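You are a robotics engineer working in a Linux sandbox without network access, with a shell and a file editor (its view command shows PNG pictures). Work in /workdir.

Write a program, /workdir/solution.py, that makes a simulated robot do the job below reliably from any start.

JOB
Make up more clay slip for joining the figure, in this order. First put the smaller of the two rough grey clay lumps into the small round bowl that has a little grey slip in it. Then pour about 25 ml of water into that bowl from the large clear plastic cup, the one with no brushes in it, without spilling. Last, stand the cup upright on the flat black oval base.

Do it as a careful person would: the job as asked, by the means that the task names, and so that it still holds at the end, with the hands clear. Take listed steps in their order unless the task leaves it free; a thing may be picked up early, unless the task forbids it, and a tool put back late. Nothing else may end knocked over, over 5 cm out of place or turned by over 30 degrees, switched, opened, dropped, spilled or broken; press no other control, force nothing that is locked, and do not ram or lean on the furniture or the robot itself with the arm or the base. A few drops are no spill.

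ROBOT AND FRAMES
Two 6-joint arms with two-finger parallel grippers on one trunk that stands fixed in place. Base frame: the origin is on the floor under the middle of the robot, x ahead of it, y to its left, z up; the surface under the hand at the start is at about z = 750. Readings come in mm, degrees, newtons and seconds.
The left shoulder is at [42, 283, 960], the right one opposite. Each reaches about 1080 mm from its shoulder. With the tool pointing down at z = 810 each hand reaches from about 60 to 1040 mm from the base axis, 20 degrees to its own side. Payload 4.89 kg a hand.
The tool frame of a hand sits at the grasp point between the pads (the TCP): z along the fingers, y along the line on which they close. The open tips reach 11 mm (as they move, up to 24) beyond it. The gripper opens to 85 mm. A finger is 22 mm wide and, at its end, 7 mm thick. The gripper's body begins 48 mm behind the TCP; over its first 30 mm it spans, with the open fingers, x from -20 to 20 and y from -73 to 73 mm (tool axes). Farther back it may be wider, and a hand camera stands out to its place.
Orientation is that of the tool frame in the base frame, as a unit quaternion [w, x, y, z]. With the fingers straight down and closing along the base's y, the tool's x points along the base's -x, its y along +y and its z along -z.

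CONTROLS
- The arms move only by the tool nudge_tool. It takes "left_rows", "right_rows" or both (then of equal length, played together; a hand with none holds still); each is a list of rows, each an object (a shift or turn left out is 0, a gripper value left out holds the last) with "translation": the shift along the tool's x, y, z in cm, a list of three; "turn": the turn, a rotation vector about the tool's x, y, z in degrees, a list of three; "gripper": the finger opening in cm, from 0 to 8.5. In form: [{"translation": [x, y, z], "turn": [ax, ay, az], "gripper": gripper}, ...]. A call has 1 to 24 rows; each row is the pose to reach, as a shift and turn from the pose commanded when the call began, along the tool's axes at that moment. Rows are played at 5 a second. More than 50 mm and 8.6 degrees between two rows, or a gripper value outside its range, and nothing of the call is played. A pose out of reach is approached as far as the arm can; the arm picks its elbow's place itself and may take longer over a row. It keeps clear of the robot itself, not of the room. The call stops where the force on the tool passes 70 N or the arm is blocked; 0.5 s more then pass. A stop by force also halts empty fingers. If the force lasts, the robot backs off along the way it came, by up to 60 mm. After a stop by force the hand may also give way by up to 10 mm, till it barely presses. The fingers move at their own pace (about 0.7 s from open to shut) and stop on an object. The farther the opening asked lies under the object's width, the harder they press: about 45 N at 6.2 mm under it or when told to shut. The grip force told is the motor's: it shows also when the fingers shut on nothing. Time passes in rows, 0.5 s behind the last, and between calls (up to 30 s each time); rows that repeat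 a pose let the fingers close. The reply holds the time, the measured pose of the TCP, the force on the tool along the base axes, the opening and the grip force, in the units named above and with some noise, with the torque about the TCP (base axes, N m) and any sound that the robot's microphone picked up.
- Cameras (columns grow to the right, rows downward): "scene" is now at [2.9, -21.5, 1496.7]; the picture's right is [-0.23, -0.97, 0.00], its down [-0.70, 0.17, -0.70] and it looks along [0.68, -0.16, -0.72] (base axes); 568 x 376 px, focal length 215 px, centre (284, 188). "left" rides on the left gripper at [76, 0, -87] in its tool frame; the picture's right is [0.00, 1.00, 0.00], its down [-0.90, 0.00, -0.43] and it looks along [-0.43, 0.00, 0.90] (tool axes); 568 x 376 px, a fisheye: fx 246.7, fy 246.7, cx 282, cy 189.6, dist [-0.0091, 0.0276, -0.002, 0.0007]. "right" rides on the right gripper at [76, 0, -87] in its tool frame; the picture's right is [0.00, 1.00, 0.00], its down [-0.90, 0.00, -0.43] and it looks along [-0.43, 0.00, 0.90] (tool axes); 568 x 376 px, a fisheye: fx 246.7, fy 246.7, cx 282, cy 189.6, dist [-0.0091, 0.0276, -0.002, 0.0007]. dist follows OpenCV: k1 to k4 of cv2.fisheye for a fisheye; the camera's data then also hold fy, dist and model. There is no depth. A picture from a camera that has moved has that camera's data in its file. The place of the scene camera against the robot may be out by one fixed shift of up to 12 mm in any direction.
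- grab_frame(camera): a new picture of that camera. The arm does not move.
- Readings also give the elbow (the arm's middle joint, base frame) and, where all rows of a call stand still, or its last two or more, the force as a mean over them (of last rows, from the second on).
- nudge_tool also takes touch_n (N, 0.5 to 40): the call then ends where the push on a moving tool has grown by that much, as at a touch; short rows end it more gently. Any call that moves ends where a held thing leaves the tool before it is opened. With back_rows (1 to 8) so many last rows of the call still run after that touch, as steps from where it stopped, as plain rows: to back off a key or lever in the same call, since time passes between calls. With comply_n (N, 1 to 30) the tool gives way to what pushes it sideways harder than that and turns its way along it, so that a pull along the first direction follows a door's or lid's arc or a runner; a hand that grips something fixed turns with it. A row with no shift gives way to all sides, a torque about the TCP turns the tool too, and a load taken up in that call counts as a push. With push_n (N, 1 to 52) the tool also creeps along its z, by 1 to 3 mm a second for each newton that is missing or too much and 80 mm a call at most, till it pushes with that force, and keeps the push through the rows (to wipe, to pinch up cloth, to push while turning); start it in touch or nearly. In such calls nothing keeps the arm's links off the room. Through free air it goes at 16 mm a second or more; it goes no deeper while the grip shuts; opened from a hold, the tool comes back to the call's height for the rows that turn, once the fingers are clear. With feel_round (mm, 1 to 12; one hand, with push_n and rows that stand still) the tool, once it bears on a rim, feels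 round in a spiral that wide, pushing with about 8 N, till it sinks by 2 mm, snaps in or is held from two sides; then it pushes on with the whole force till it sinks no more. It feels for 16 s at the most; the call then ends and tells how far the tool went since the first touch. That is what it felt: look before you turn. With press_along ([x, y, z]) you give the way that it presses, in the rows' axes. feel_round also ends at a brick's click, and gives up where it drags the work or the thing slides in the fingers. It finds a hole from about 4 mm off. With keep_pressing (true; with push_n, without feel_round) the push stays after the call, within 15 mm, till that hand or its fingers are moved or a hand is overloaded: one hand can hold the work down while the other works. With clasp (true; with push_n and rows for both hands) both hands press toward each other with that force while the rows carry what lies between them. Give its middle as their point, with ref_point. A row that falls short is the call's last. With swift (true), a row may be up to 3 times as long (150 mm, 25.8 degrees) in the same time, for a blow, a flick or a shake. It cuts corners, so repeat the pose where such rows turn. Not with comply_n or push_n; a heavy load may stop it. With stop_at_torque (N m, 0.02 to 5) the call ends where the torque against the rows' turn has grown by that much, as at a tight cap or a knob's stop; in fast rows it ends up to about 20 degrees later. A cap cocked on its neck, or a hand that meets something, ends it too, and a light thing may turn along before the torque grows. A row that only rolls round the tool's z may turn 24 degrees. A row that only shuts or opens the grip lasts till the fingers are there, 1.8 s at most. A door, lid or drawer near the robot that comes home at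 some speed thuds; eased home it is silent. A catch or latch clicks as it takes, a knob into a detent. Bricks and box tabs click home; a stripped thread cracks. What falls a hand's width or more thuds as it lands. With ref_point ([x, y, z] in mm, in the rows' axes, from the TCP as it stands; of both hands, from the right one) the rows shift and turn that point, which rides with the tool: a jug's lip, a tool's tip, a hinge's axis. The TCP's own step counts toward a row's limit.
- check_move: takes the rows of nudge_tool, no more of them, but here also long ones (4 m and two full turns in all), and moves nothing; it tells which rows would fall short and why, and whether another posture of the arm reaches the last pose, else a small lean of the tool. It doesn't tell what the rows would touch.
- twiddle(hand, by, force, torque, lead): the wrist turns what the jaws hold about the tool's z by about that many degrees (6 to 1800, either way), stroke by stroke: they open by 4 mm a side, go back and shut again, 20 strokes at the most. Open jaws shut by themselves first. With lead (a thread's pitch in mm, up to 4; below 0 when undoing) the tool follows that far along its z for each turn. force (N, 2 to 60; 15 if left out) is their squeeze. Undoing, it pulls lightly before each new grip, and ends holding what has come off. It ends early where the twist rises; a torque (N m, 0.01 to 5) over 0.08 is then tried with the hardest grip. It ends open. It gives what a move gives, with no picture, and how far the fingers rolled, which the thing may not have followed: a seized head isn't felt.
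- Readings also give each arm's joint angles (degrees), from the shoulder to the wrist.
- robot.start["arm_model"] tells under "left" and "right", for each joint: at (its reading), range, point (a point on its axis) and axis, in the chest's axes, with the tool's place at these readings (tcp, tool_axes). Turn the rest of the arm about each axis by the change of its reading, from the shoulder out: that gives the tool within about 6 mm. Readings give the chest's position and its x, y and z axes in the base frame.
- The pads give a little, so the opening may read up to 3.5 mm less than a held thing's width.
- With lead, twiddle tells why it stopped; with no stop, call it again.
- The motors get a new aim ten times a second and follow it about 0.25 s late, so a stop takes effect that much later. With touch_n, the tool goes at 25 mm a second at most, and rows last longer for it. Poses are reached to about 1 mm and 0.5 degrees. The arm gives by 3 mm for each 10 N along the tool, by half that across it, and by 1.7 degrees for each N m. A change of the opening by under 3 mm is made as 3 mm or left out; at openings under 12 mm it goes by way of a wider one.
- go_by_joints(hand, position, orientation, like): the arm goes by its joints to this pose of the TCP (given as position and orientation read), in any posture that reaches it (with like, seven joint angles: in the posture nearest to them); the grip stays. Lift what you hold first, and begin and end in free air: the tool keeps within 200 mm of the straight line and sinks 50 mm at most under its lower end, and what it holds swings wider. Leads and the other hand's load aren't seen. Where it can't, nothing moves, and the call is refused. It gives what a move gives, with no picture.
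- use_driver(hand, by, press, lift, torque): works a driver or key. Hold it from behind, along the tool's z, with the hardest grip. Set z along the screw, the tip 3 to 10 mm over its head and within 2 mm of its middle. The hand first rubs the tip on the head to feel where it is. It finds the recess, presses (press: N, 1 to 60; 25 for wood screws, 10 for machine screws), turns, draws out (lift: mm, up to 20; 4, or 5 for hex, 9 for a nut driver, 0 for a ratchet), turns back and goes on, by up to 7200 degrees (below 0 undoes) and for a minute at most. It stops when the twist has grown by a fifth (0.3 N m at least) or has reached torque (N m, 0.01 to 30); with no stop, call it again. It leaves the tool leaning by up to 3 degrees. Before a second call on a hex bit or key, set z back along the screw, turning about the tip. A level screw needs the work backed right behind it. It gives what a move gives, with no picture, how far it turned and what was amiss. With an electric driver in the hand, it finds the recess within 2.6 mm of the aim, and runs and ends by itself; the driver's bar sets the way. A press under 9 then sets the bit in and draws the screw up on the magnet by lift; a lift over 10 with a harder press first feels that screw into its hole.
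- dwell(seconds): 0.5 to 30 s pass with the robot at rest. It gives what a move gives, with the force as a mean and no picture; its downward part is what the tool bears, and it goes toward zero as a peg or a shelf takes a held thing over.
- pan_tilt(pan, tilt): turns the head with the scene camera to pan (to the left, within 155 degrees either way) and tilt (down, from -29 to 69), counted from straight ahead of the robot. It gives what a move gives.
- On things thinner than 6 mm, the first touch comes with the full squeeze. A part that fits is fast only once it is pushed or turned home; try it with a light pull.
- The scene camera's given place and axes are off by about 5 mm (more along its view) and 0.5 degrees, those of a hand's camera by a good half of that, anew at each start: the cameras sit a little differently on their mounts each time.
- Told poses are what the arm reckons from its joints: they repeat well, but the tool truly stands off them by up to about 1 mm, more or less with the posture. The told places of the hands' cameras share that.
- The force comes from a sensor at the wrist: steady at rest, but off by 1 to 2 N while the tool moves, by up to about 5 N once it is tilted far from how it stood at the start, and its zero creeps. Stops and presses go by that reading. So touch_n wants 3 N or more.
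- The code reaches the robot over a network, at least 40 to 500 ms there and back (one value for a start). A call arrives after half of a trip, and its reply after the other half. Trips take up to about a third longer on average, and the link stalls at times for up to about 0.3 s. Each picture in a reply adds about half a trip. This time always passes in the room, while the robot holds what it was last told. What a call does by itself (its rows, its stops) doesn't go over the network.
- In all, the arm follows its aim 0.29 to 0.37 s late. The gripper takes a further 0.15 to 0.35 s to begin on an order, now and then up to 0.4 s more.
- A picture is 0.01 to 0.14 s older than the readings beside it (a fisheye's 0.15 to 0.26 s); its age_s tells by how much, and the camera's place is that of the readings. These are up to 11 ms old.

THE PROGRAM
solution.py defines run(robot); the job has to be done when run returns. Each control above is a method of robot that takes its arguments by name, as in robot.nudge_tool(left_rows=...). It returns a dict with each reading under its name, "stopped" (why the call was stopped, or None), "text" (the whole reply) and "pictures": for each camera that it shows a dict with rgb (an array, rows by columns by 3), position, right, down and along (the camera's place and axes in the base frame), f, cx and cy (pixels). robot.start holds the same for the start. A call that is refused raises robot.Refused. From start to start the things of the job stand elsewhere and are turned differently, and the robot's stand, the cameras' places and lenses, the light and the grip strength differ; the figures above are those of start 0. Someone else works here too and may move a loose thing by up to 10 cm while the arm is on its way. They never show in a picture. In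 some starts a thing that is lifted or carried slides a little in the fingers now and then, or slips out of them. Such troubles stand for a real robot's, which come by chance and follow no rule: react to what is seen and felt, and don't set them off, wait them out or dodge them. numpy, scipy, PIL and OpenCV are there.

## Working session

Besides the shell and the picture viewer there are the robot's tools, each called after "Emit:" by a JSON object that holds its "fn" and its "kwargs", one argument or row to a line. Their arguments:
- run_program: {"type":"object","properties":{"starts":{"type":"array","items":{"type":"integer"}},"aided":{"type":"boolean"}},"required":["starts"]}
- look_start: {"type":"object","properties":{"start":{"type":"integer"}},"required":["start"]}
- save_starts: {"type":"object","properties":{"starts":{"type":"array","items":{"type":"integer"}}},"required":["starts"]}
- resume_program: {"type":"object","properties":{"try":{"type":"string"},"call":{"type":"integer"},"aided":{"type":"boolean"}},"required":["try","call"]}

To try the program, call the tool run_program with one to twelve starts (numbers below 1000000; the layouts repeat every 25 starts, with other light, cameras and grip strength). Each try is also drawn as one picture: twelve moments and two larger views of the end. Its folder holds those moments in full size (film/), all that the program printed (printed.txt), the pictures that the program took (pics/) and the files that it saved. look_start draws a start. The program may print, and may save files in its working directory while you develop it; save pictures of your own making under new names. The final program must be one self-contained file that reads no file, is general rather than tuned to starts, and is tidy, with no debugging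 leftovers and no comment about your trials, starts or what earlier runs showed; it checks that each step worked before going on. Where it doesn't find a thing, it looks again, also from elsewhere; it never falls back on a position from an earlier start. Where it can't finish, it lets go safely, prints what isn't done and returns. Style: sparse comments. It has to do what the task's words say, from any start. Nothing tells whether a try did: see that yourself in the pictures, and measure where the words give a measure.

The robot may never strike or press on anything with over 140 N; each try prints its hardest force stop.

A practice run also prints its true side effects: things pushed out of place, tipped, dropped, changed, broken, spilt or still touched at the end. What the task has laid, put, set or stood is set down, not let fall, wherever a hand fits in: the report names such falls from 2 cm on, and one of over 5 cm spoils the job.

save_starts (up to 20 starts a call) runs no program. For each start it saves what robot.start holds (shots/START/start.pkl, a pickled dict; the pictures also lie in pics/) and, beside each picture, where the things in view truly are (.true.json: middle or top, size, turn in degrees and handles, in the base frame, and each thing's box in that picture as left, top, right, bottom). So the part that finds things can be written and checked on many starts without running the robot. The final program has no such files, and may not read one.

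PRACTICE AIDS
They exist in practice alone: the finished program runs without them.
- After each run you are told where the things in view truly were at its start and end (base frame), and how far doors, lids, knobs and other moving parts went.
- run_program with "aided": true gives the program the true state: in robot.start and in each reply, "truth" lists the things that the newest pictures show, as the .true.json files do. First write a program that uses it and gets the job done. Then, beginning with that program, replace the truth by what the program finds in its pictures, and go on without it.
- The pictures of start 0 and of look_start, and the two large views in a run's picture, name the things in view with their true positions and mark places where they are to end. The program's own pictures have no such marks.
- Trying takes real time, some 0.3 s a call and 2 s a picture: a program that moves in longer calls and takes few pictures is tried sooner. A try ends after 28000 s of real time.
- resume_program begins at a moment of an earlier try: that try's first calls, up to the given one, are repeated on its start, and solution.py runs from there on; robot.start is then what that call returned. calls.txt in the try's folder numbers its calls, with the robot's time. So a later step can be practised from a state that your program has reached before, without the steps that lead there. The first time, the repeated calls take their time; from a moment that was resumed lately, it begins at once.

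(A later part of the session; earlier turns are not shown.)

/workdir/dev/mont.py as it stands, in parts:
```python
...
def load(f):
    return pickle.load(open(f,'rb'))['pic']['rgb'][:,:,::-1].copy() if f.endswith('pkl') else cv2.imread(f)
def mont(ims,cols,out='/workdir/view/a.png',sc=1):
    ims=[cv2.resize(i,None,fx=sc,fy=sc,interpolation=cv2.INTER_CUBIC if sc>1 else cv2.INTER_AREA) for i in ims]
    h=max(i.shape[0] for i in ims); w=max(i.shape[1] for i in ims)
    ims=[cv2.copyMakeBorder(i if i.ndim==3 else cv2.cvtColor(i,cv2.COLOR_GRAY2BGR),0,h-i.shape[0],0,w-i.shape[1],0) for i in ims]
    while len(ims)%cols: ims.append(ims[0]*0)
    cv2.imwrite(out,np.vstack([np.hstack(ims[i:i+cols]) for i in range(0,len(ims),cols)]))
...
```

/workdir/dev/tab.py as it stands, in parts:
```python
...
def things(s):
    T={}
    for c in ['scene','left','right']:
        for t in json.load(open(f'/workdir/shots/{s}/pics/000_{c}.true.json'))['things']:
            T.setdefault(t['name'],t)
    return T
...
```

View /workdir/view/a.png

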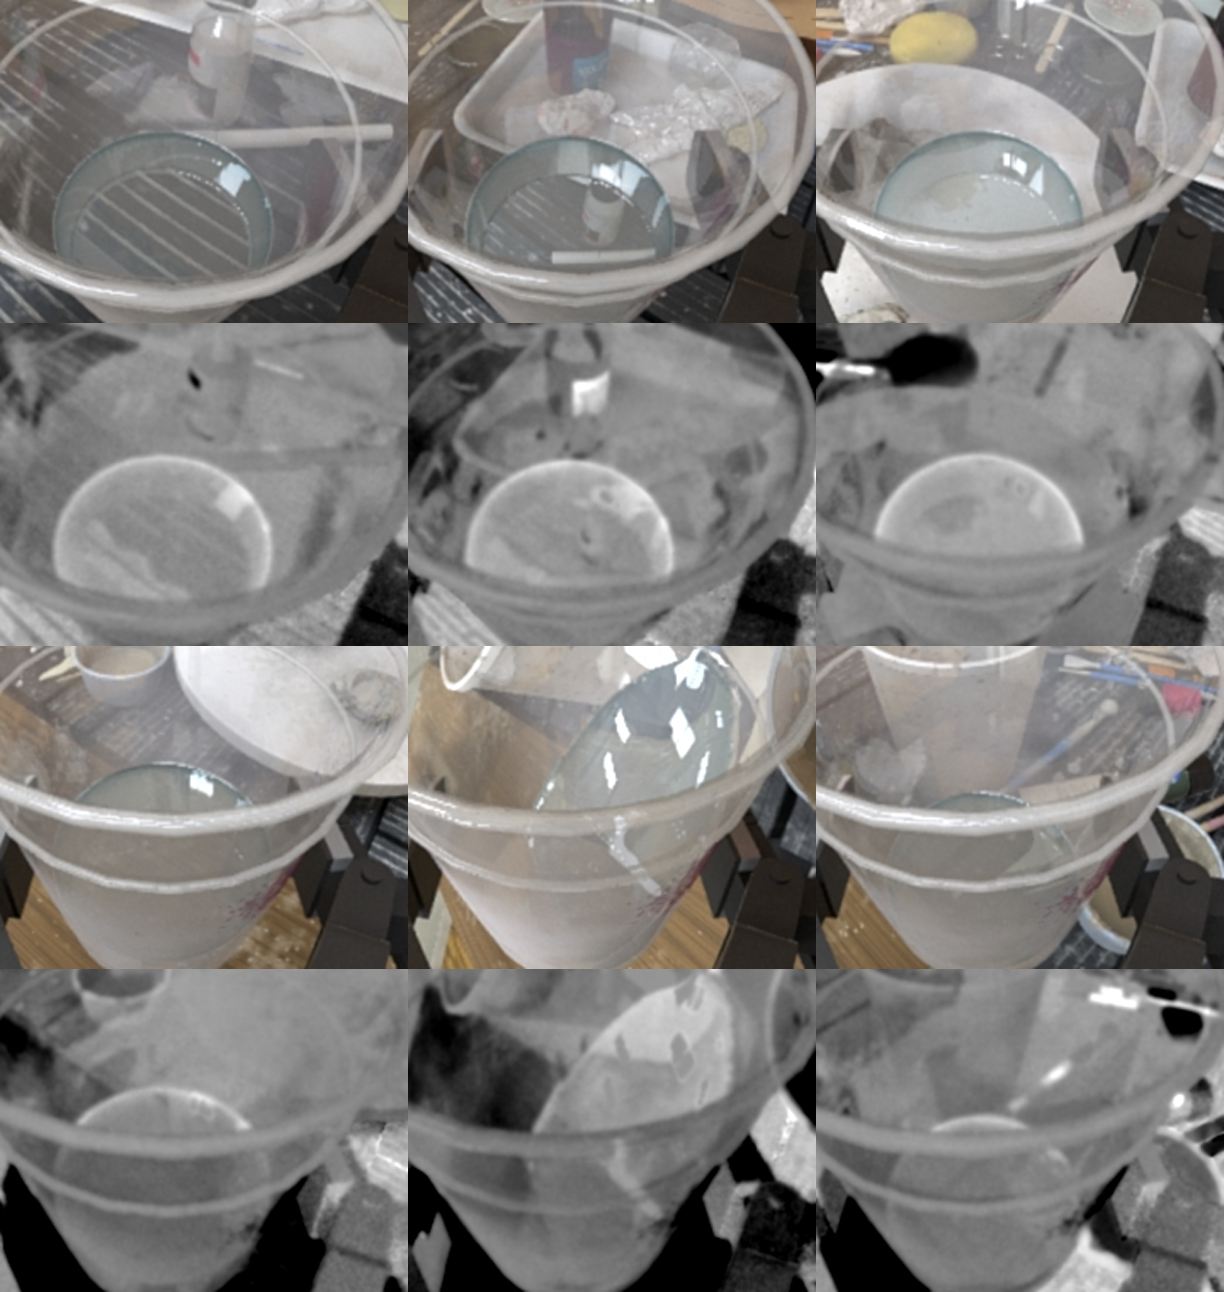

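```bash
cd /workdir
mkdir -p src; cat > src/10_base.py <<'E'
"""Make up clay slip: small lump into the bowl, 25 ml of water onto it, cup onto the oval base."""
import itertools

import cv2
import numpy as np
from scipy import ndimage
from scipy.optimize import least_squares
from scipy.spatial import cKDTree
from scipy.spatial.transform import Rotation

TABLE = 750.0
UP = np.array([0.0, 0.0, 1.0])
HANDS = ("left", "right")
CAMERA = np.array([76.0, 0.0, -87.0])
OPEN = 85.0


class Halt(Exception):
    """The job cannot go on."""


def norm(v):
    return np.linalg.norm(v, axis=-1)


def unit(v):
    return v / (norm(v)[..., None] + 1e-12)


def spin(rotvec):
    return Rotation.from_rotvec(rotvec, degrees=True).as_matrix()


def heading(azimuth):
    a = np.radians(azimuth)
    return np.stack([np.cos(a), np.sin(a), 0 * a], -1)


def bearing(v):
    return np.degrees(np.arctan2(v[1], v[0]))


def at_height(p, z):
    return np.array([p[0], p[1], z], float)


def circle(centre, radius, count):
    return centre + radius * heading(np.arange(count) * 360.0 / count)


def pointing(azimuth, pitch):
    """Tool axes for fingers that dip by pitch, with the camera on top."""
    z = heading(azimuth) * np.cos(np.radians(pitch)) - UP * np.sin(np.radians(pitch))
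    y = heading(azimuth - 90.0)
    return np.column_stack([np.cross(y, z), y, z])


def downward(azimuth):
    """Tool axes for fingers straight down, with the camera looking toward azimuth."""
    return pointing(azimuth + 180.0, 90.0)


def path_through(poses, step=25.0, turn=5.0):
    """Positions and axes along straight legs through the poses, the first one included."""
    P, R = [poses[0][0]], [poses[0][1]]
    for (p0, r0), (p1, r1) in zip(poses, poses[1:]):
        w = Rotation.from_matrix(r1 @ r0.T).as_rotvec(degrees=True)
        count = max(1, int(np.ceil(max(norm(p1 - p0) / step, norm(w) / turn))))
        share = np.arange(1, count + 1)[:, None] / count
        P.extend(p0 + share * (p1 - p0))
        R.extend(spin(share * w) @ r0)
    return np.array(P), np.array(R)


# ---------------------------------------------------------------- pictures

def sample(image, uv):
    uv = uv.astype(np.float32)
    flat = uv if uv.ndim == 3 else uv.reshape(1, -1, 2)
    out = cv2.remap(image, flat[..., 0], flat[..., 1], cv2.INTER_LINEAR)
    return out.reshape(uv.shape[:-1] + image.shape[2:])


def blur(image, sigma):
    return cv2.GaussianBlur(image, (0, 0), sigma)


class View:
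    """A picture with its camera. mount is the camera's own correction, shared by its pictures."""

    def __init__(self, picture, mount, blockers):
        self.rgb = np.asarray(picture["rgb"]).astype(np.float32)
        self.told_place = np.array(picture["position"], float)
        self.told_axes = np.column_stack([picture[k] for k in ("right", "down", "along")])
        self.focal = np.array([picture["f"], picture.get("fy", picture["f"])], float)
        self.centre = np.array([picture["cx"], picture["cy"]], float)
        self.dist = picture["dist"] if picture.get("model") == "fisheye" else None
        self.mount = mount
        self.free = self.uncovered(*blockers)

    def pose(self, mount=None):
        mount = self.mount if mount is None else mount
        return self.told_place + self.told_axes @ mount[:3], self.told_axes @ spin(mount[3:])

    @property
    def place(self):
        return self.pose()[0]

    @property
    def light(self):
        return np.log(self.rgb.mean(2) + 12)

    @property
    def blue(self):
        log = np.log(self.rgb + 12)
        return (log[..., 1] + log[..., 2]) / 2 - log[..., 0]

    def bend(self, angle):
        return angle * np.polyval([*self.dist[::-1], 1.0], angle * angle)

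    def project(self, points):
        place, axes = self.pose()
        d = (points - place) @ axes
        if self.dist is None:
            scale = 1 / np.maximum(d[..., 2], 1e-3)
        else:
            r = np.hypot(d[..., 0], d[..., 1]) + 1e-9
            scale = self.bend(np.arctan2(r, d[..., 2])) / r
        return np.clip(self.centre + self.focal * d[..., :2] * scale[..., None], -9999, 9999)

    def rays(self, uv):
        """Unit rays in the camera's own axes."""
        xy = (uv - self.centre) / self.focal
        r = norm(xy) + 1e-9
        grid = np.linspace(0, 1.7, 400)
        angle = np.arctan(r) if self.dist is None else np.interp(r, self.bend(grid), grid)
        return np.concatenate([xy * (np.sin(angle) / r)[..., None], np.cos(angle)[..., None]], -1)

    def uncovered(self, centres, radii):
        """1 where the picture shows neither the robot nor the lens's dark corners."""
        h, w = self.rgb.shape[:2]
        rays = self.rays(np.stack(np.meshgrid(np.arange(1.5, w, 4), np.arange(1.5, h, 4)), -1))
        d = (centres - self.told_place) @ self.told_axes
        outside = norm(d) > radii + 8
        d, radii = d[outside], radii[outside]
        hidden = (rays @ d.T > np.sqrt(norm(d) ** 2 - radii ** 2)).any(-1)
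        if self.dist is not None:
            hidden |= rays[..., 2] < np.cos(np.radians(62))
        return cv2.resize((~hidden).astype(np.float32), (w, h), interpolation=cv2.INTER_NEAREST)

    def lay(self, image, points):
        """The image's values at these points of the room, and whether they are in sight."""
        uv = self.project(points)
        return sample(image, uv), sample(self.free, uv) > 0.99


def level_grid(centre, z, half, cell):
    steps = np.arange(-half, half + cell / 2, cell)
    x, y = np.meshgrid(centre[0] + steps, centre[1] + steps)
    return np.stack([x, y, np.full_like(x, z)], -1)


E
cat > src/20_room.py <<'E'
# ---------------------------------------------------------------- the room, from stereo

def match_features(a, b):
    """Rays (in each camera's axes) of the features that two pictures share."""
    for view in (a, b):
        if not hasattr(view, "features"):
            grey = view.rgb.mean(2).astype(np.uint8)
            spots, marks = cv2.SIFT_create(1800, contrastThreshold=0.015).detectAndCompute(
                grey, cv2.erode(view.free, np.ones((7, 7))).astype(np.uint8))
            view.features = view.rays(np.array([s.pt for s in spots]).reshape(-1, 2) - 0.25), marks
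    if min(len(a.features[0]), len(b.features[0])) < 2:
        return a, b, np.zeros((0, 3)), np.zeros((0, 3))
    found = cv2.BFMatcher().knnMatch(a.features[1], b.features[1], k=2)
    index = np.array([(m.queryIdx, m.trainIdx) for m, n in found if m.distance < 0.78 * n.distance],
                     int).reshape(-1, 2)
    rays = a.features[0][index[:, 0]], b.features[0][index[:, 1]]
    keep = np.abs(ray_miss((a, b, *rays))) < 2.0
    return a, b, rays[0][keep], rays[1][keep]


def ray_miss(pair, mount=None):
    """Degrees by which matched rays miss one another."""
    (pa, ra), (pb, rb) = pair[0].pose(mount), pair[1].pose(mount)
    da, db, line = pair[2] @ ra.T, pair[3] @ rb.T, unit(pb - pa)
    na, nb = np.cross(line, da), np.cross(line, db)
    return np.degrees((na * db).sum(-1) / (np.hypot(norm(na), norm(nb)) + 1e-9))


def calibrate(mount, pairs):
    """Corrects a hand camera's mount so that the rays of its pictures meet."""
    pairs = [p for p in pairs if len(p[2]) >= 20]
    if len(pairs) < 3:
        return

    def misses(x):
        soft = [0.15 * np.arcsinh(ray_miss(p, x) / 0.15) for p in pairs]
        return np.concatenate([np.tanh(s / 0.2) * 8 / np.sqrt(len(s)) for s in soft]
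                              + [x[:3] / 2.5, x[3:] / 0.3])

    mount[:] = least_squares(misses, mount, x_scale=[1, 1, 1, 0.1, 0.1, 0.1], max_nfev=25).x


def triangulate(pair):
    (pa, ra), (pb, rb) = pair[0].pose(), pair[1].pose()
    da, db = pair[2] @ ra.T, pair[3] @ rb.T
    n = np.cross(da, db)
    along = (np.cross(pb - pa, db) * n).sum(-1) / (norm(n) ** 2 + 1e-12)
    good = (norm(n) > 0.06) & (along > 120) & (np.abs(ray_miss(pair)) < 0.4)
    return (pa + da * along[:, None])[good]


def find_walls(points):
    """Upright planes with nothing behind them, as (normal toward the robot, offset)."""
    rest = points[(np.abs(points[:, 2] - TABLE) > 30) & (points[:, 2] > 150)]
    walls, rng = [], np.random.default_rng(0)
    while len(rest) >= 15 and len(walls) < 3:
        best = None
        for i, j in rng.integers(len(rest), size=(600, 2)):
            normal = unit(np.cross(rest[i] - rest[j], UP))
            normal = normal * -np.sign(normal @ rest[i])
            on = rest[np.abs((rest - rest[i]) @ normal) < 15]
            if len(on) < 15 or (best is not None and len(on) <= len(best)):
                continue
            low, high = np.percentile(np.c_[on @ np.cross(normal, UP), on[:, 2]], [10, 90], axis=0)
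            behind = np.mean((points - rest[i]) @ normal < -40)
            if (high - low > [180, 90]).all() and high[1] > TABLE + 110 and behind < 0.02:
                best = on
        if best is None:
            break
        middle = at_height(best.mean(0), 0)
        normal = np.append(np.linalg.svd(best[:, :2] - middle[:2], full_matrices=False)[2][1], 0)
        normal = normal * -np.sign(normal @ middle)
        walls.append((normal, normal @ middle))
        rest = rest[(rest - middle) @ normal > 45]
    return walls


def stereo_points(a, b):
    """Dense points above the table from two pictures that look down on it."""
    cell, half, shifts = 1.6, 480, 112
    pa, pb = a.place, b.place
    span = norm(pb - pa)
    ex = (pb - pa) / span
    ez = unit(ex * ex[2] - UP)
    depth = (pa[2] - TABLE + 25) / -ez[2]
    u, v = np.meshgrid(np.arange(-half - shifts * cell, half, cell) + span / 2,
                       np.arange(-half, half, cell))
    plane = pa + depth * ez + u[..., None] * ex + v[..., None] * np.cross(ez, ex)
    images, seen = [], []
    for view in (a, b):
        light = view.light
        detail = light - blur(light, 5)
        detail /= np.sqrt(blur(detail * detail, 5)) + 0.025
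        image, free = view.lay(np.clip(128 + 45 * detail, 0, 255).astype(np.uint8), plane)
        images.append(image)
        seen.append(ndimage.binary_erosion(free, iterations=3))
    matcher = cv2.StereoSGBM_create(0, shifts, 5, P1=300, P2=2400, disp12MaxDiff=1, preFilterCap=63,
                                    uniquenessRatio=12, speckleWindowSize=50, speckleRange=1,
                                    mode=cv2.STEREO_SGBM_MODE_HH)
    shift = matcher.compute(*images) / 16.0
    rows, columns = np.nonzero((shift > 1) & seen[0])
    shift = shift[rows, columns]
    both = seen[1][rows, np.maximum(columns - shift.astype(int), 0)]
    return (pa + (plane[rows, columns] - pa) * (span / (span + shift * cell))[:, None])[both]


class Room:
    """What stands on the table, as a map of heights, and the walls."""
    CELL = 5.0

    def __init__(self):
        self.walls = []
        self.heights = None

    def build(self, centre, clouds):
        self.corner = at_height(centre - 750, TABLE)
        shape = (300, 300, 52)
        votes = np.zeros(shape, np.uint8)
        for cloud in clouds:
            index = np.round((cloud - self.corner) / self.CELL).astype(int)
            index = index[((index >= 0) & (index < shape)).all(1)]
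            filled = np.zeros(shape, np.uint8)
            filled[tuple(index.T)] = 1
            votes += ndimage.maximum_filter(filled, (1, 1, 3))
        solid = votes >= 3
        labels, _ = ndimage.label(solid, np.ones((3, 3, 3)))
        solid &= (np.bincount(labels.ravel()) >= 14)[labels]
        top = (solid * np.arange(shape[2])).max(2)
        self.heights = TABLE + self.CELL * np.maximum(top - 1, 0)
        self.field = None

    def mark(self, centre, radius, z):
        """Sets a round patch of the map to this height."""
        cells = np.indices(self.heights.shape).transpose(1, 2, 0) * self.CELL + self.corner[:2]
        self.heights[norm(cells - centre[:2]) < radius] = z
        self.field = None

    def clearance(self, points):
        gap = points[..., 2] - TABLE
        for normal, offset in self.walls:
            gap = np.minimum(gap, points @ normal - offset - 12)
        if self.heights is not None:
            if self.field is None:
                empty = self.heights[..., None] < TABLE + self.CELL * np.arange(60) - 1
                self.field = ndimage.distance_transform_edt(empty, self.CELL).astype(np.float32)
            index = np.moveaxis((points - self.corner) / self.CELL, -1, 0)
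            gap = np.minimum(gap, ndimage.map_coordinates(self.field, index, order=1, cval=999.0))
        return gap


E
cat > src/30_arm.py <<'E'
# ---------------------------------------------------------------- the arms

def tip_reach(width):
    return np.interp(width, [0, 20, 40, 55, 70, 85], [24.5, 24.1, 22.4, 19.7, 16.4, 11.0])


def hand_balls(width):
    """Balls (x, y, z, radius) that cover the hand, in the tool's axes."""
    tip, half = tip_reach(width), width / 2
    finger = [(6, half + 3, tip - 6, 7), (-6, half + 3, tip - 6, 7), (0, half + 5, tip - 20, 13),
              (0, half + 11, tip - 38, 17), (0, 20 + 0.7 * half, -48, 22), (0, 26 + half / 2, -68, 23),
              (0, 16, -75, 28)]
    body = [(0, 0, -105, 40), (0, 0, -135, 41), (82, 0, -100, 24), (54, 0, -114, 15)]
    return np.array(finger + [(x, -y, z, r) for x, y, z, r in finger] + body, float)


class Arm:
    """Kinematics of one arm. The left one is worked out as the mirror image of the right."""
    UPPER, FORE, SIDE, WRIST, TOOL = 425.0, 392.0, 134.0, 100.0, 242.0

    def __init__(self, model, hand, chest):
        self.mirror = np.array([1.0, 1.0 if hand == "right" else -1.0, 1.0])
        self.base = np.array(model["point"][0]) + chest
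        self.low, self.high = np.array(model["range"])[[0, 1, 3, 4, 5, 6]].T

    def solve(self, P, R, flipped):
        """Joint angles for these poses; a flipped wrist rides above a level hand."""
        w = (P - self.base - self.TOOL * R[..., 2]) * self.mirror
        q1 = np.arctan2(w[:, 1], w[:, 0]) - np.arcsin(np.minimum(self.SIDE / norm(w[:, :2]), 1))
        c, s = np.cos(q1), np.sin(q1)
        (wu, _, wz), (zu, zv, zz), (xu, xv, xz) = (
            (c * v[:, 0] + s * v[:, 1], c * v[:, 1] - s * v[:, 0], v[:, 2])
            for v in (w, R[..., 2] * self.mirror, R[..., 0] * self.mirror))
        sign = -1.0 if flipped else 1.0
        q5 = sign * np.arccos(np.clip(zv, -1, 1))
        a = np.arctan2(-sign * zu, -sign * zz)
        u, z = wu - self.WRIST * np.cos(a), wz + self.WRIST * np.sin(a)
        bend = (u * u + z * z - self.UPPER ** 2 - self.FORE ** 2) / (2 * self.UPPER * self.FORE)
        q3 = np.arccos(np.clip(bend, -1, 1))
        q2 = np.arctan2(u, z) - np.arctan2(self.FORE * np.sin(q3), self.UPPER + self.FORE * np.cos(q3))
        q4 = (q2 + q3 - a + 1.33) % (2 * np.pi) - 1.33
        q6 = np.arctan2(np.sin(q5) * xv + np.cos(q5) * (np.sin(a) * xu + np.cos(a) * xz),
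                        np.sin(a) * xz - np.cos(a) * xu)
        return np.degrees(np.stack([q1, q2, q3, q4, q5, q6], -1))

    def slack(self, Q):
        """Degrees left to the nearest joint limit or singular posture."""
        limits = np.minimum(Q - self.low, self.high - Q).min(-1)
        return np.min([limits - 4, Q[:, 2] - 16, 72 - np.abs(np.abs(Q[:, 4]) - 90)], 0)

    def balls(self, Q, tool):
        """Centres (pose, ball, 3) and radii of balls that cover the arm and the tool's balls."""
        q1, q2, q3, q4, q5, q6 = np.radians(Q).T[..., None]
        out, side = heading(Q[:, 0]), heading(Q[:, 0] + 90)
        a = q2 + q3 - q4
        elbow = self.UPPER * (np.sin(q2) * out + np.cos(q2) * UP)
        wrist = elbow + self.FORE * (np.sin(q2 + q3) * out + np.cos(q2 + q3) * UP)
        e, g = np.cos(a) * out - np.sin(a) * UP, np.sin(a) * out + np.cos(a) * UP
        z = np.cos(q5) * side - np.sin(q5) * g
        x = np.sin(q6) * (np.sin(q5) * side + np.cos(q5) * g) - np.cos(q6) * e
        knee = wrist + self.SIDE * side
        hub = knee + self.WRIST * e
        links = [(0 * out - 130 * UP, 0 * out, 66, 3), (70 * side, 145 * side, 66, 2),
                 (138 * side, elbow + 138 * side, 58, 8), (elbow + 150 * side, elbow, 63, 4),
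                 (elbow + 7 * side, wrist + 7 * side, 46, 9), (wrist - 14 * side, knee, 44, 5),
                 (knee - 16 * e, hub, 43, 4), (hub - 16 * z, hub + 80 * z, 43, 4)]
        centres = np.stack([p + t * (q - p) for p, q, _, n in links for t in np.linspace(0, 1, n)], 1)
        radii = np.array([r for _, _, r, n in links for _ in range(n)], float)
        x, z = x * self.mirror, z * self.mirror
        axes = np.stack([x, np.cross(z, x), z], 1)
        held = (hub * self.mirror + self.TOOL * z)[:, None] + tool[:, :3] @ axes
        return (np.concatenate([centres * self.mirror, held], 1) + self.base,
                np.concatenate([radii, tool[:, 3]]))

    def own_gap(self, centres, radii):
        """Clearance of the wrist and hand from the arm's own links and from the trunk."""
        def gap(a, b):
            d = norm(centres[:, a, None] - centres[:, None, b]) - radii[a, None] - radii[None, b]
            return d.min((1, 2))

        outer = centres[:, 26:] - at_height([15, 0], self.base[2] - 190)
        deck = norm(np.maximum(np.abs(outer) - [145, 560, 27], 0))
        mast = norm(outer[..., :2] + [115, 0]) - 30
        return np.min([gap(slice(0, 13), slice(29, None)), gap(slice(17, 28), slice(39, None)),
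                       (np.minimum(deck, mast) - radii[26:]).min(1)], 0)


class Rig:
    """Moves the arms clear of the room and of each other, and takes pictures."""

    def __init__(self, robot):
        self.robot, self.state, self.room = robot, robot.start, Room()
        chest = np.array(self.state["chest position"])
        self.arms = {h: Arm(robot.start["arm_model"][h], h, chest) for h in HANDS}
        self.mounts = {camera: np.zeros(6) for camera in HANDS + ("scene",)}
        self.load = {h: np.zeros((0, 4)) for h in HANDS}

    def pose(self, hand):
        w, x, y, z = self.state[hand + "_orientation"]
        return np.array(self.state[hand + "_position"]), Rotation.from_quat([x, y, z, w]).as_matrix()

    def joints(self, hand):
        return np.array(self.state[hand + "_joint angles"])[[0, 1, 3, 4, 5, 6]]

    def flipped(self, hand):
        return self.joints(hand)[4] < 0

    def width(self, hand):
        return self.state[hand + "_gripper_width"]

    def tool(self, hand):
        return np.vstack([hand_balls(self.width(hand)), self.load[hand]])

    def body(self, hand):
        centres, radii = self.arms[hand].balls(self.joints(hand)[None], self.tool(hand))
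        return centres[0], radii

    def view(self, camera, picture):
        balls = [self.arms[h].balls(self.joints(h)[None], hand_balls(self.width(h))) for h in HANDS]
        blockers = np.vstack([c[0] for c, _ in balls]), np.concatenate([r for _, r in balls])
        return View(picture, self.mounts[camera], blockers)

    def look(self, camera):
        return self.view(camera, self.robot.grab_frame(camera=camera)["pictures"][camera])

    def gaps(self, hand, Q, tool=None):
        """The least clearance (mm) at each of these postures."""
        arm = self.arms[hand]
        centres, radii = arm.balls(Q, self.tool(hand) if tool is None else tool)
        room = (self.room.clearance(centres[:, 7:]) - radii[7:]).min(1)
        return np.minimum(room, arm.own_gap(centres, radii))

    def margins(self, hand, P, R, flipped, tool=None):
        """The clearance along a path; below zero also where the arm cannot follow it."""
        Q = self.arms[hand].solve(P, R, flipped)
        slack = self.arms[hand].slack(Q)
        slack[1:][np.abs(np.diff(Q, axis=0)).max(1) > 90] = -99
        return np.minimum(self.gaps(hand, Q, tool), np.where(slack < 0, slack - 50, 15 + 2 * slack))

    def distance(self, hand, Q, others):
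        """The least gap between this arm, in any of these postures, and other balls."""
        centres, radii = self.arms[hand].balls(Q, self.tool(hand))
        tree = cKDTree(np.reshape(others[0], (-1, 3)))
        far, index = tree.query(centres, k=6)
        return (far - others[1][index % len(others[1])] - radii[:, None]).min()

    def play(self, hand, P, R, width=None, settle=1, **options):
        """Plays these poses as rows. Returns why the arm stopped early, or None."""
        poses = list(zip(P, R)) + [(P[-1], R[-1])] * settle
        for first in range(0, len(poses), 24):
            p0, r0 = self.pose(hand)
            rows = [{"translation": ((p - p0) @ r0 / 10).tolist(),
                     "turn": Rotation.from_matrix(r0.T @ r).as_rotvec(degrees=True).tolist()}
                    for p, r in poses[first:first + 24]]
            if width is not None:
                rows[0]["gripper"] = float(width) / 10
            self.state = self.robot.nudge_tool(**{hand + "_rows": rows}, **options)
            if self.state["stopped"]:
                return self.state["stopped"]
        return None

    def slide(self, hand, p, r=None, step=12.0, turn=3.0, **options):
        """A short straight move that has been checked beforehand."""
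        now = self.pose(hand)
        P, R = path_through([now, (p, now[1] if r is None else r)], step, turn)
        return self.play(hand, P[1:], R[1:], **options)

    def grip(self, hand, width):
        p, r = self.pose(hand)
        self.play(hand, [p], [r], width, settle=4)

    def wait(self, seconds):
        self.state = self.robot.dwell(seconds=seconds)

    def route(self, hand, p, r):
        """Poses that lead to (p, r) in the present wrist posture, or None."""
        p0, r0 = self.pose(hand)
        base, flipped = self.arms[hand].base, self.flipped(hand)
        half_turn = spin(Rotation.from_matrix(r @ r0.T).as_rotvec(degrees=True) / 2) @ r0
        middle = (p0 + p) / 2
        outward = unit(at_height(middle - base, 0))
        routes = [[]]
        for z in (0, TABLE + 170, TABLE + 230, TABLE + 330):
            z = max(z, p0[2], p[2])
            up, over = (at_height(p0, z), r0), (at_height(p, z), r)
            routes.append([up, over])
            routes += [[up, (at_height(middle + outward * shift, z), turned), over]
                       for turned in (half_turn, spin(UP * 180) @ half_turn) for shift in (0, -120, 120)]
        best, most = None, 0
        for via in routes:
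            poses = [(p0, r0)] + via + [(p, r)]
            P, R = path_through(poses, 15)
            margins = self.margins(hand, P, R, flipped)
            # Close quarters are accepted only near the two ends.
            need = np.min([np.full(len(P), 25.0), margins[0] - 3 + 0.15 * norm(P - p0),
                           margins[-1] - 3 + 0.15 * norm(P - p)], 0)
            if margins[-1] > -3 and (margins >= need).all():
                return poses
            if margins[1:].min() > most:
                best, most = poses, margins[1:].min()
        return best

    def make_way(self, hand, Q):
        """Draws the other arm back if it is near where this one is going."""
        other = HANDS[1 - HANDS.index(hand)]
        arm = self.arms[other]
        swept = self.arms[hand].balls(Q, self.tool(hand))
        if self.distance(other, self.joints(other)[None], swept) > 45:
            return
        for angle, reach, z in itertools.product((22, 5, -15, -35, -60), (420, 330), (330, 430)):
            direction = heading(angle) * arm.mirror
            p, r = at_height(arm.base + reach * direction, TABLE + z), downward(bearing(direction))
            if self.flipped(other):
                r = pointing(bearing(direction), 60)
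            if self.distance(other, arm.solve(p[None], r[None], self.flipped(other)), swept) < 60:
                continue
            poses = self.route(other, p, r)
            if poses is not None:
                P, R = path_through(poses, 35, 7)
                if self.distance(other, arm.solve(P, R, self.flipped(other)), self.body(hand)) > 15:
                    self.run_path(other, P, R)
                    return
        raise Halt("the arms are in each other's way")

    def run_path(self, hand, P, R):
        stopped = self.play(hand, P[1:], R[1:])
        if stopped or norm(self.pose(hand)[0] - P[-1]) > 8:
            raise Halt(f"the {hand} arm did not get through: {stopped}")

    def turn_wrist(self, hand, p, r, flipped):
        """Changes the wrist's posture by joints, high above (p, r)."""
        arm = self.arms[hand]
        here, axes = self.pose(hand)
        if here[2] < TABLE + 270:
            self.travel(hand, at_height(here, TABLE + 290), axes)
        for back, z in itertools.product((0, 0.2, 0.4), (290, 370)):
            goal = at_height(p + back * (arm.base - p), max(p[2], TABLE + z))
            q = arm.solve(goal[None], r[None], flipped)
            Q = np.linspace(self.joints(hand), q[0], 30)
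            if arm.slack(q)[0] > 0 and self.gaps(hand, Q).min() > 20:
                self.make_way(hand, Q)
                try:
                    self.state = self.robot.go_by_joints(
                        hand=hand, position=goal.tolist(), like=np.insert(q[0], 2, 0).tolist(),
                        orientation=np.roll(Rotation.from_matrix(r).as_quat(), 1).tolist())
                except self.robot.Refused:
                    continue
                if self.flipped(hand) == flipped and not self.state["stopped"]:
                    return
        raise Halt(f"the {hand} wrist could not be turned over")

    def travel(self, hand, p, r, flipped=None, step=35.0, turn=7.0):
        if flipped is not None and flipped != self.flipped(hand):
            self.turn_wrist(hand, p, r, flipped)
        poses = self.route(hand, p, r)
        if poses is None:
            raise Halt(f"no clear way for the {hand} arm")
        P, R = path_through(poses, step, turn)
        self.make_way(hand, self.arms[hand].solve(P, R, self.flipped(hand)))
        self.run_path(hand, P, R)


E
cat > src/40_find.py <<'E'
# ---------------------------------------------------------------- finding things

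PLATE_RADIUS, PLATE_TOP = 139.0, TABLE + 54


def disc(radius, size):
    return (norm(np.indices((2 * size + 1,) * 2).transpose(1, 2, 0) - size) <= radius).astype(np.float32)


def find_turntable(views):
    """The middle of the big white plate on dark ground, or None."""
    cell = 8.0
    grid = level_grid([250, 0], PLATE_TOP, 1300, cell)
    inside = disc((PLATE_RADIUS - 14) / cell, 23)
    around = disc((PLATE_RADIUS + 42) / cell, 23) - disc((PLATE_RADIUS + 14) / cell, 23)
    total, weight = 0, 0
    for view in views:
        least = view.rgb.min(2)
        white = np.clip((least / np.percentile(least[view.free > 0], 98) - 0.45) / 0.3, 0, 1)
        white, seen = view.lay(white.astype(np.float32), grid)
        seen = (seen & (norm(grid - view.place) < 1500)).astype(np.float32)
        shares = [cv2.filter2D(seen, -1, k / k.sum()) for k in (inside, around)]
        means = [cv2.filter2D(white * seen, -1, k / k.sum()) / (share + 1e-3)
                 for k, share in zip((inside, around), shares)]
        trust = np.clip(np.minimum(*shares) - 0.4, 0, 1)
        total, weight = total + trust * (means[0] - means[1]), weight + trust
    score = total / (weight + 0.1)
    best = np.unravel_index(score.argmax(), score.shape)
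    return grid[best] if score[best] > 0.5 else None


E
cat > src/50_job.py <<'E'
# ---------------------------------------------------------------- the job

class Job:
    def __init__(self, robot):
        self.rig = Rig(robot)
        self.room = self.rig.room
        self.views = {camera: [self.rig.view(camera, picture)]
                      for camera, picture in robot.start["pictures"].items()}
        self.pairs = {hand: [] for hand in HANDS}

    def add_view(self, hand):
        """Takes a survey picture, and with it brings the walls up to date."""
        view = self.rig.look(hand)
        self.pairs[hand] += [match_features(old, view) for old in self.views[hand]
                             if 50 < norm(old.place - view.place) < 270]
        self.views[hand].append(view)
        points = [triangulate(pair) for h in HANDS for pair in self.pairs[h]]
        self.room.walls = find_walls(np.vstack(points + [np.zeros((0, 3))]))

    def hover(self, spot, z, azimuth, hands=HANDS):
        """Brings a hand's camera over this spot, or as near as it gets. Returns the hand."""
        rig, r = self.rig, downward(azimuth)
        hands = sorted(hands, key=lambda h: norm(rig.arms[h].base - spot))
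        for back, hand in itertools.product((0, 50, 100, 160, 230), hands):
            p = at_height(spot + back * unit(rig.arms[hand].base - spot), z) - r @ CAMERA
            if rig.margins(hand, p[None], r[None], False)[0] > 25:
                rig.travel(hand, p, r, False)
                return hand
        return None

    def survey(self):
        rig = self.rig
        self.plate = find_turntable([v for views in self.views.values() for v in views])
        for hand in HANDS:
            p, r = rig.pose(hand)
            rig.travel(hand, at_height(p + [-80, 0, 0], max(p[2], TABLE + 300)), r)
            self.add_view(hand)
        outward = unit(at_height(self.plate, 0))
        stations = [(10, -40), (30, -170), (110, -290), (160, -150), (170, -10), (300, -70), (290, -210)]
        for side in (1, -1):
            across = side * np.cross(UP, outward)
            hands = [min(HANDS, key=lambda h: norm(rig.arms[h].base - self.plate - 160 * across))]
            for i, (aside, ahead) in enumerate(stations):
                hand = self.hover(self.plate + aside * across + ahead * outward, TABLE + 380,
                                  bearing(outward) + (35 if i % 2 else -35), hands)
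                if hand:
                    self.add_view(hand)


E
cat > dev/rec.py <<'E'
import pickle as _pk, time as _time
np.set_printoptions(precision=2,suppress=True,linewidth=160)
class Rec:
    def __init__(s,r):
        s._r=r; s.start=r.start; s.Refused=r.Refused; s.last=r.start; s.n=0; s.tag=''
        _pk.dump(dict(r.start),open('start.pkl','wb'))
    def __getattr__(s,name):
        f=getattr(s._r,name)
        def g(**k):
            o=f(**k)
            if name=='grab_frame':
                s.n+=1
                import sys
                fr=sys._getframe(2); tag=fr.f_code.co_name+'-'+fr.f_back.f_code.co_name
                _pk.dump(dict(camera=k['camera'],pic=o['pictures'][k['camera']],state={a:b for a,b in s.last.items() if a not in('pictures','arm_model')},truth=o.get('truth')),open(f'v{s.n:03d}_{k["camera"][0]}_{tag}.pkl'.replace('<','').replace('>',''),'wb'))
            elif name!='check_move':
                s.last=o
                if o.get('stopped') and 'as much as was asked' not in o['stopped']: print('STOP',o['time'],o['stopped'])
            return o
        return g
E
cat > dev/build.sh <<'E'
#!/bin/bash
cd /workdir; cat src/*.py > dev/core.py; cat dev/core.py "$@" > solution.py; python3 -m py_compile solution.py
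E
chmod +x dev/build.sh
cat > dev/e6.py <<'E'
def run(robot):
    j=Job(Rec(robot)); t=_time.time()
    j.survey(); print(j.plate,j.room.walls,_time.time()-t)
E
dev/build.sh dev/rec.py dev/e6.py
cat > dev/t1.py <<'E'
from core import *; import pickle; from tab import things
np.set_printoptions(precision=1,suppress=True)
class Fake: pass
for s in range(25):
    f=Fake(); f.start=pickle.load(open(f'/workdir/shots/{s}/start.pkl','rb'))
    j=Job(f); T=things(s); 
    true=np.array(T['small clay lump']['centre'])+([54,43,0] if s!=11 else [69,-7,0])
    p=find_turntable([v[0] for v in j.views.values()])
    print(s,None if p is None else (p-true)[:2],[j.rig.gaps(h,j.rig.joints(h)[None]) for h in HANDS],end='; ')
    if s in(0,11):
        from mont import mont
        globals().setdefault('ims',[]).extend([(v[0].rgb*(.4+.6*v[0].free[...,None])+(1-v[0].free[...,None])*[90,0,0]).astype(np.uint8)[:,:,::-1] for v in j.views.values()])
mont(ims,3,sc=.8)
E
cd dev; python3 t1.py
```

```text
0 [4. 9.] [array([98.9]), array([98.8])]; 1 [-8.  5.] [array([98.8]), array([98.8])]; 2 [8. 1.] [array([98.8]), array([98.8])]; 3 [6. 3.] [array([98.8]), array([98.8])]; 4 [-4. 11.] [array([98.8]), array([98.9])]; 5 [4. 9.] [array([98.8]), array([98.8])]; 6 [6. 1.] [array([97.]), array([98.8])]; 7 [8. 5.] [array([98.8]), array([98.8])]; 8 [8. 1.] [array([98.8]), array([98.8])]; 9 [12. -5.] [array([98.8]), array([98.9])]; 10 [-2. 11.] [array([98.8]), array([98.8])]; 11 [ -9. -10.] [array([98.9]), array([90.3])]; 12 [-2.  9.] [array([98.9]), array([98.8])]; 13 [-2. 11.] [array([98.8]), array([98.8])]; 14 [-2.  3.] [array([98.8]), array([98.8])]; 15 [6. 9.] [array([98.8]), array([98.8])]; 16 [-2.  9.] [array([98.8]), array([98.8])]; 17 [8. 3.] [array([98.8]), array([98.8])]; 18 [6. 3.] [array([98.8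]), array([98.8])]; 19 [8. 1.] [array([98.8]), array([98.9])]; 20 [ 6. -5.] [array([98.8]), array([98.9])]; 21 [14.  9.] [array([98.8]), array([98.8])]; 22 [14. -5.] [array([98.8]), array([98.8])]; 23 [12.  3.] [array([98.8]), array([98.8])]; 24 [8. 3.] [array([98.8]), array([98.8])]; 
```

View /workdir/view/a.png

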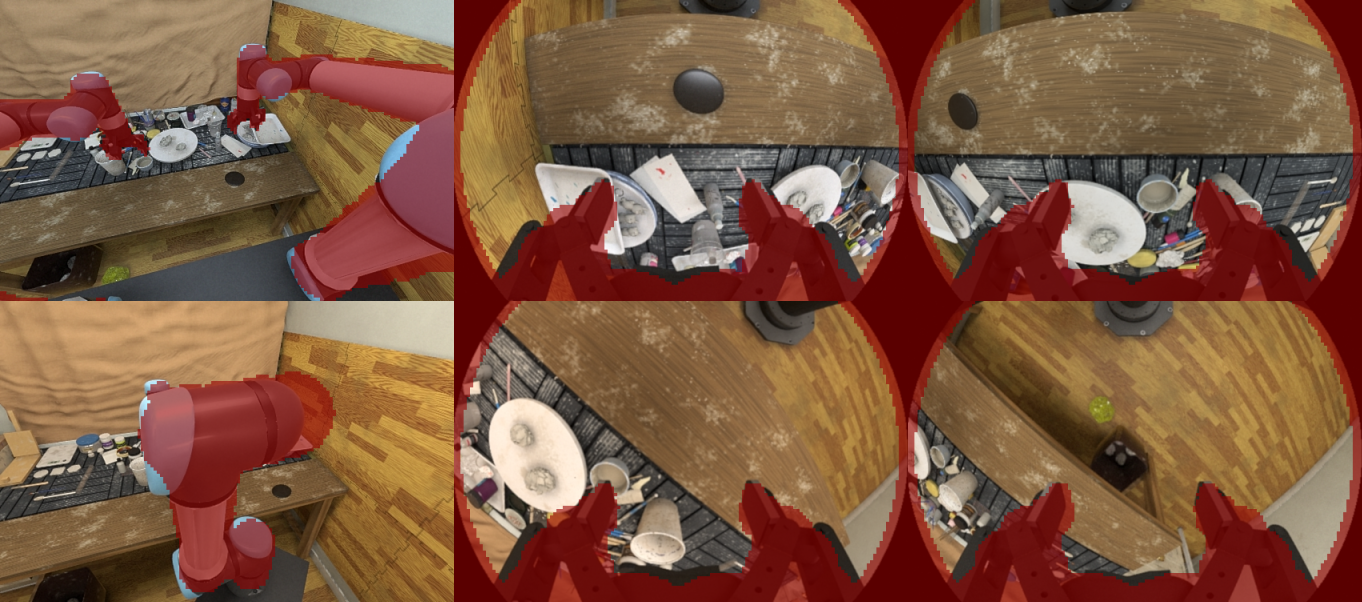

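```bash
cd /workdir; python3 - <<'E'
s=open('src/30_arm.py').read()
s=s.replace("""(0, 20 + 0.7 * half, -48, 22), (0, 26 + half / 2, -68, 23),
              (0, 16, -75, 28)]""","""(0, 23 + 0.8 * half, tip - 56, 22),
              (0, 27 + 0.6 * half, -68, 24), (0, 16, -74, 29)]""")
s=s.replace("(elbow + 150 * side, elbow, 63, 4)","(elbow + 160 * side, elbow + 15 * side, 63, 4)")
open('src/30_arm.py','w').write(s)
E
dev/build.sh dev/rec.py dev/e6.py
```

```text
(no output)
```

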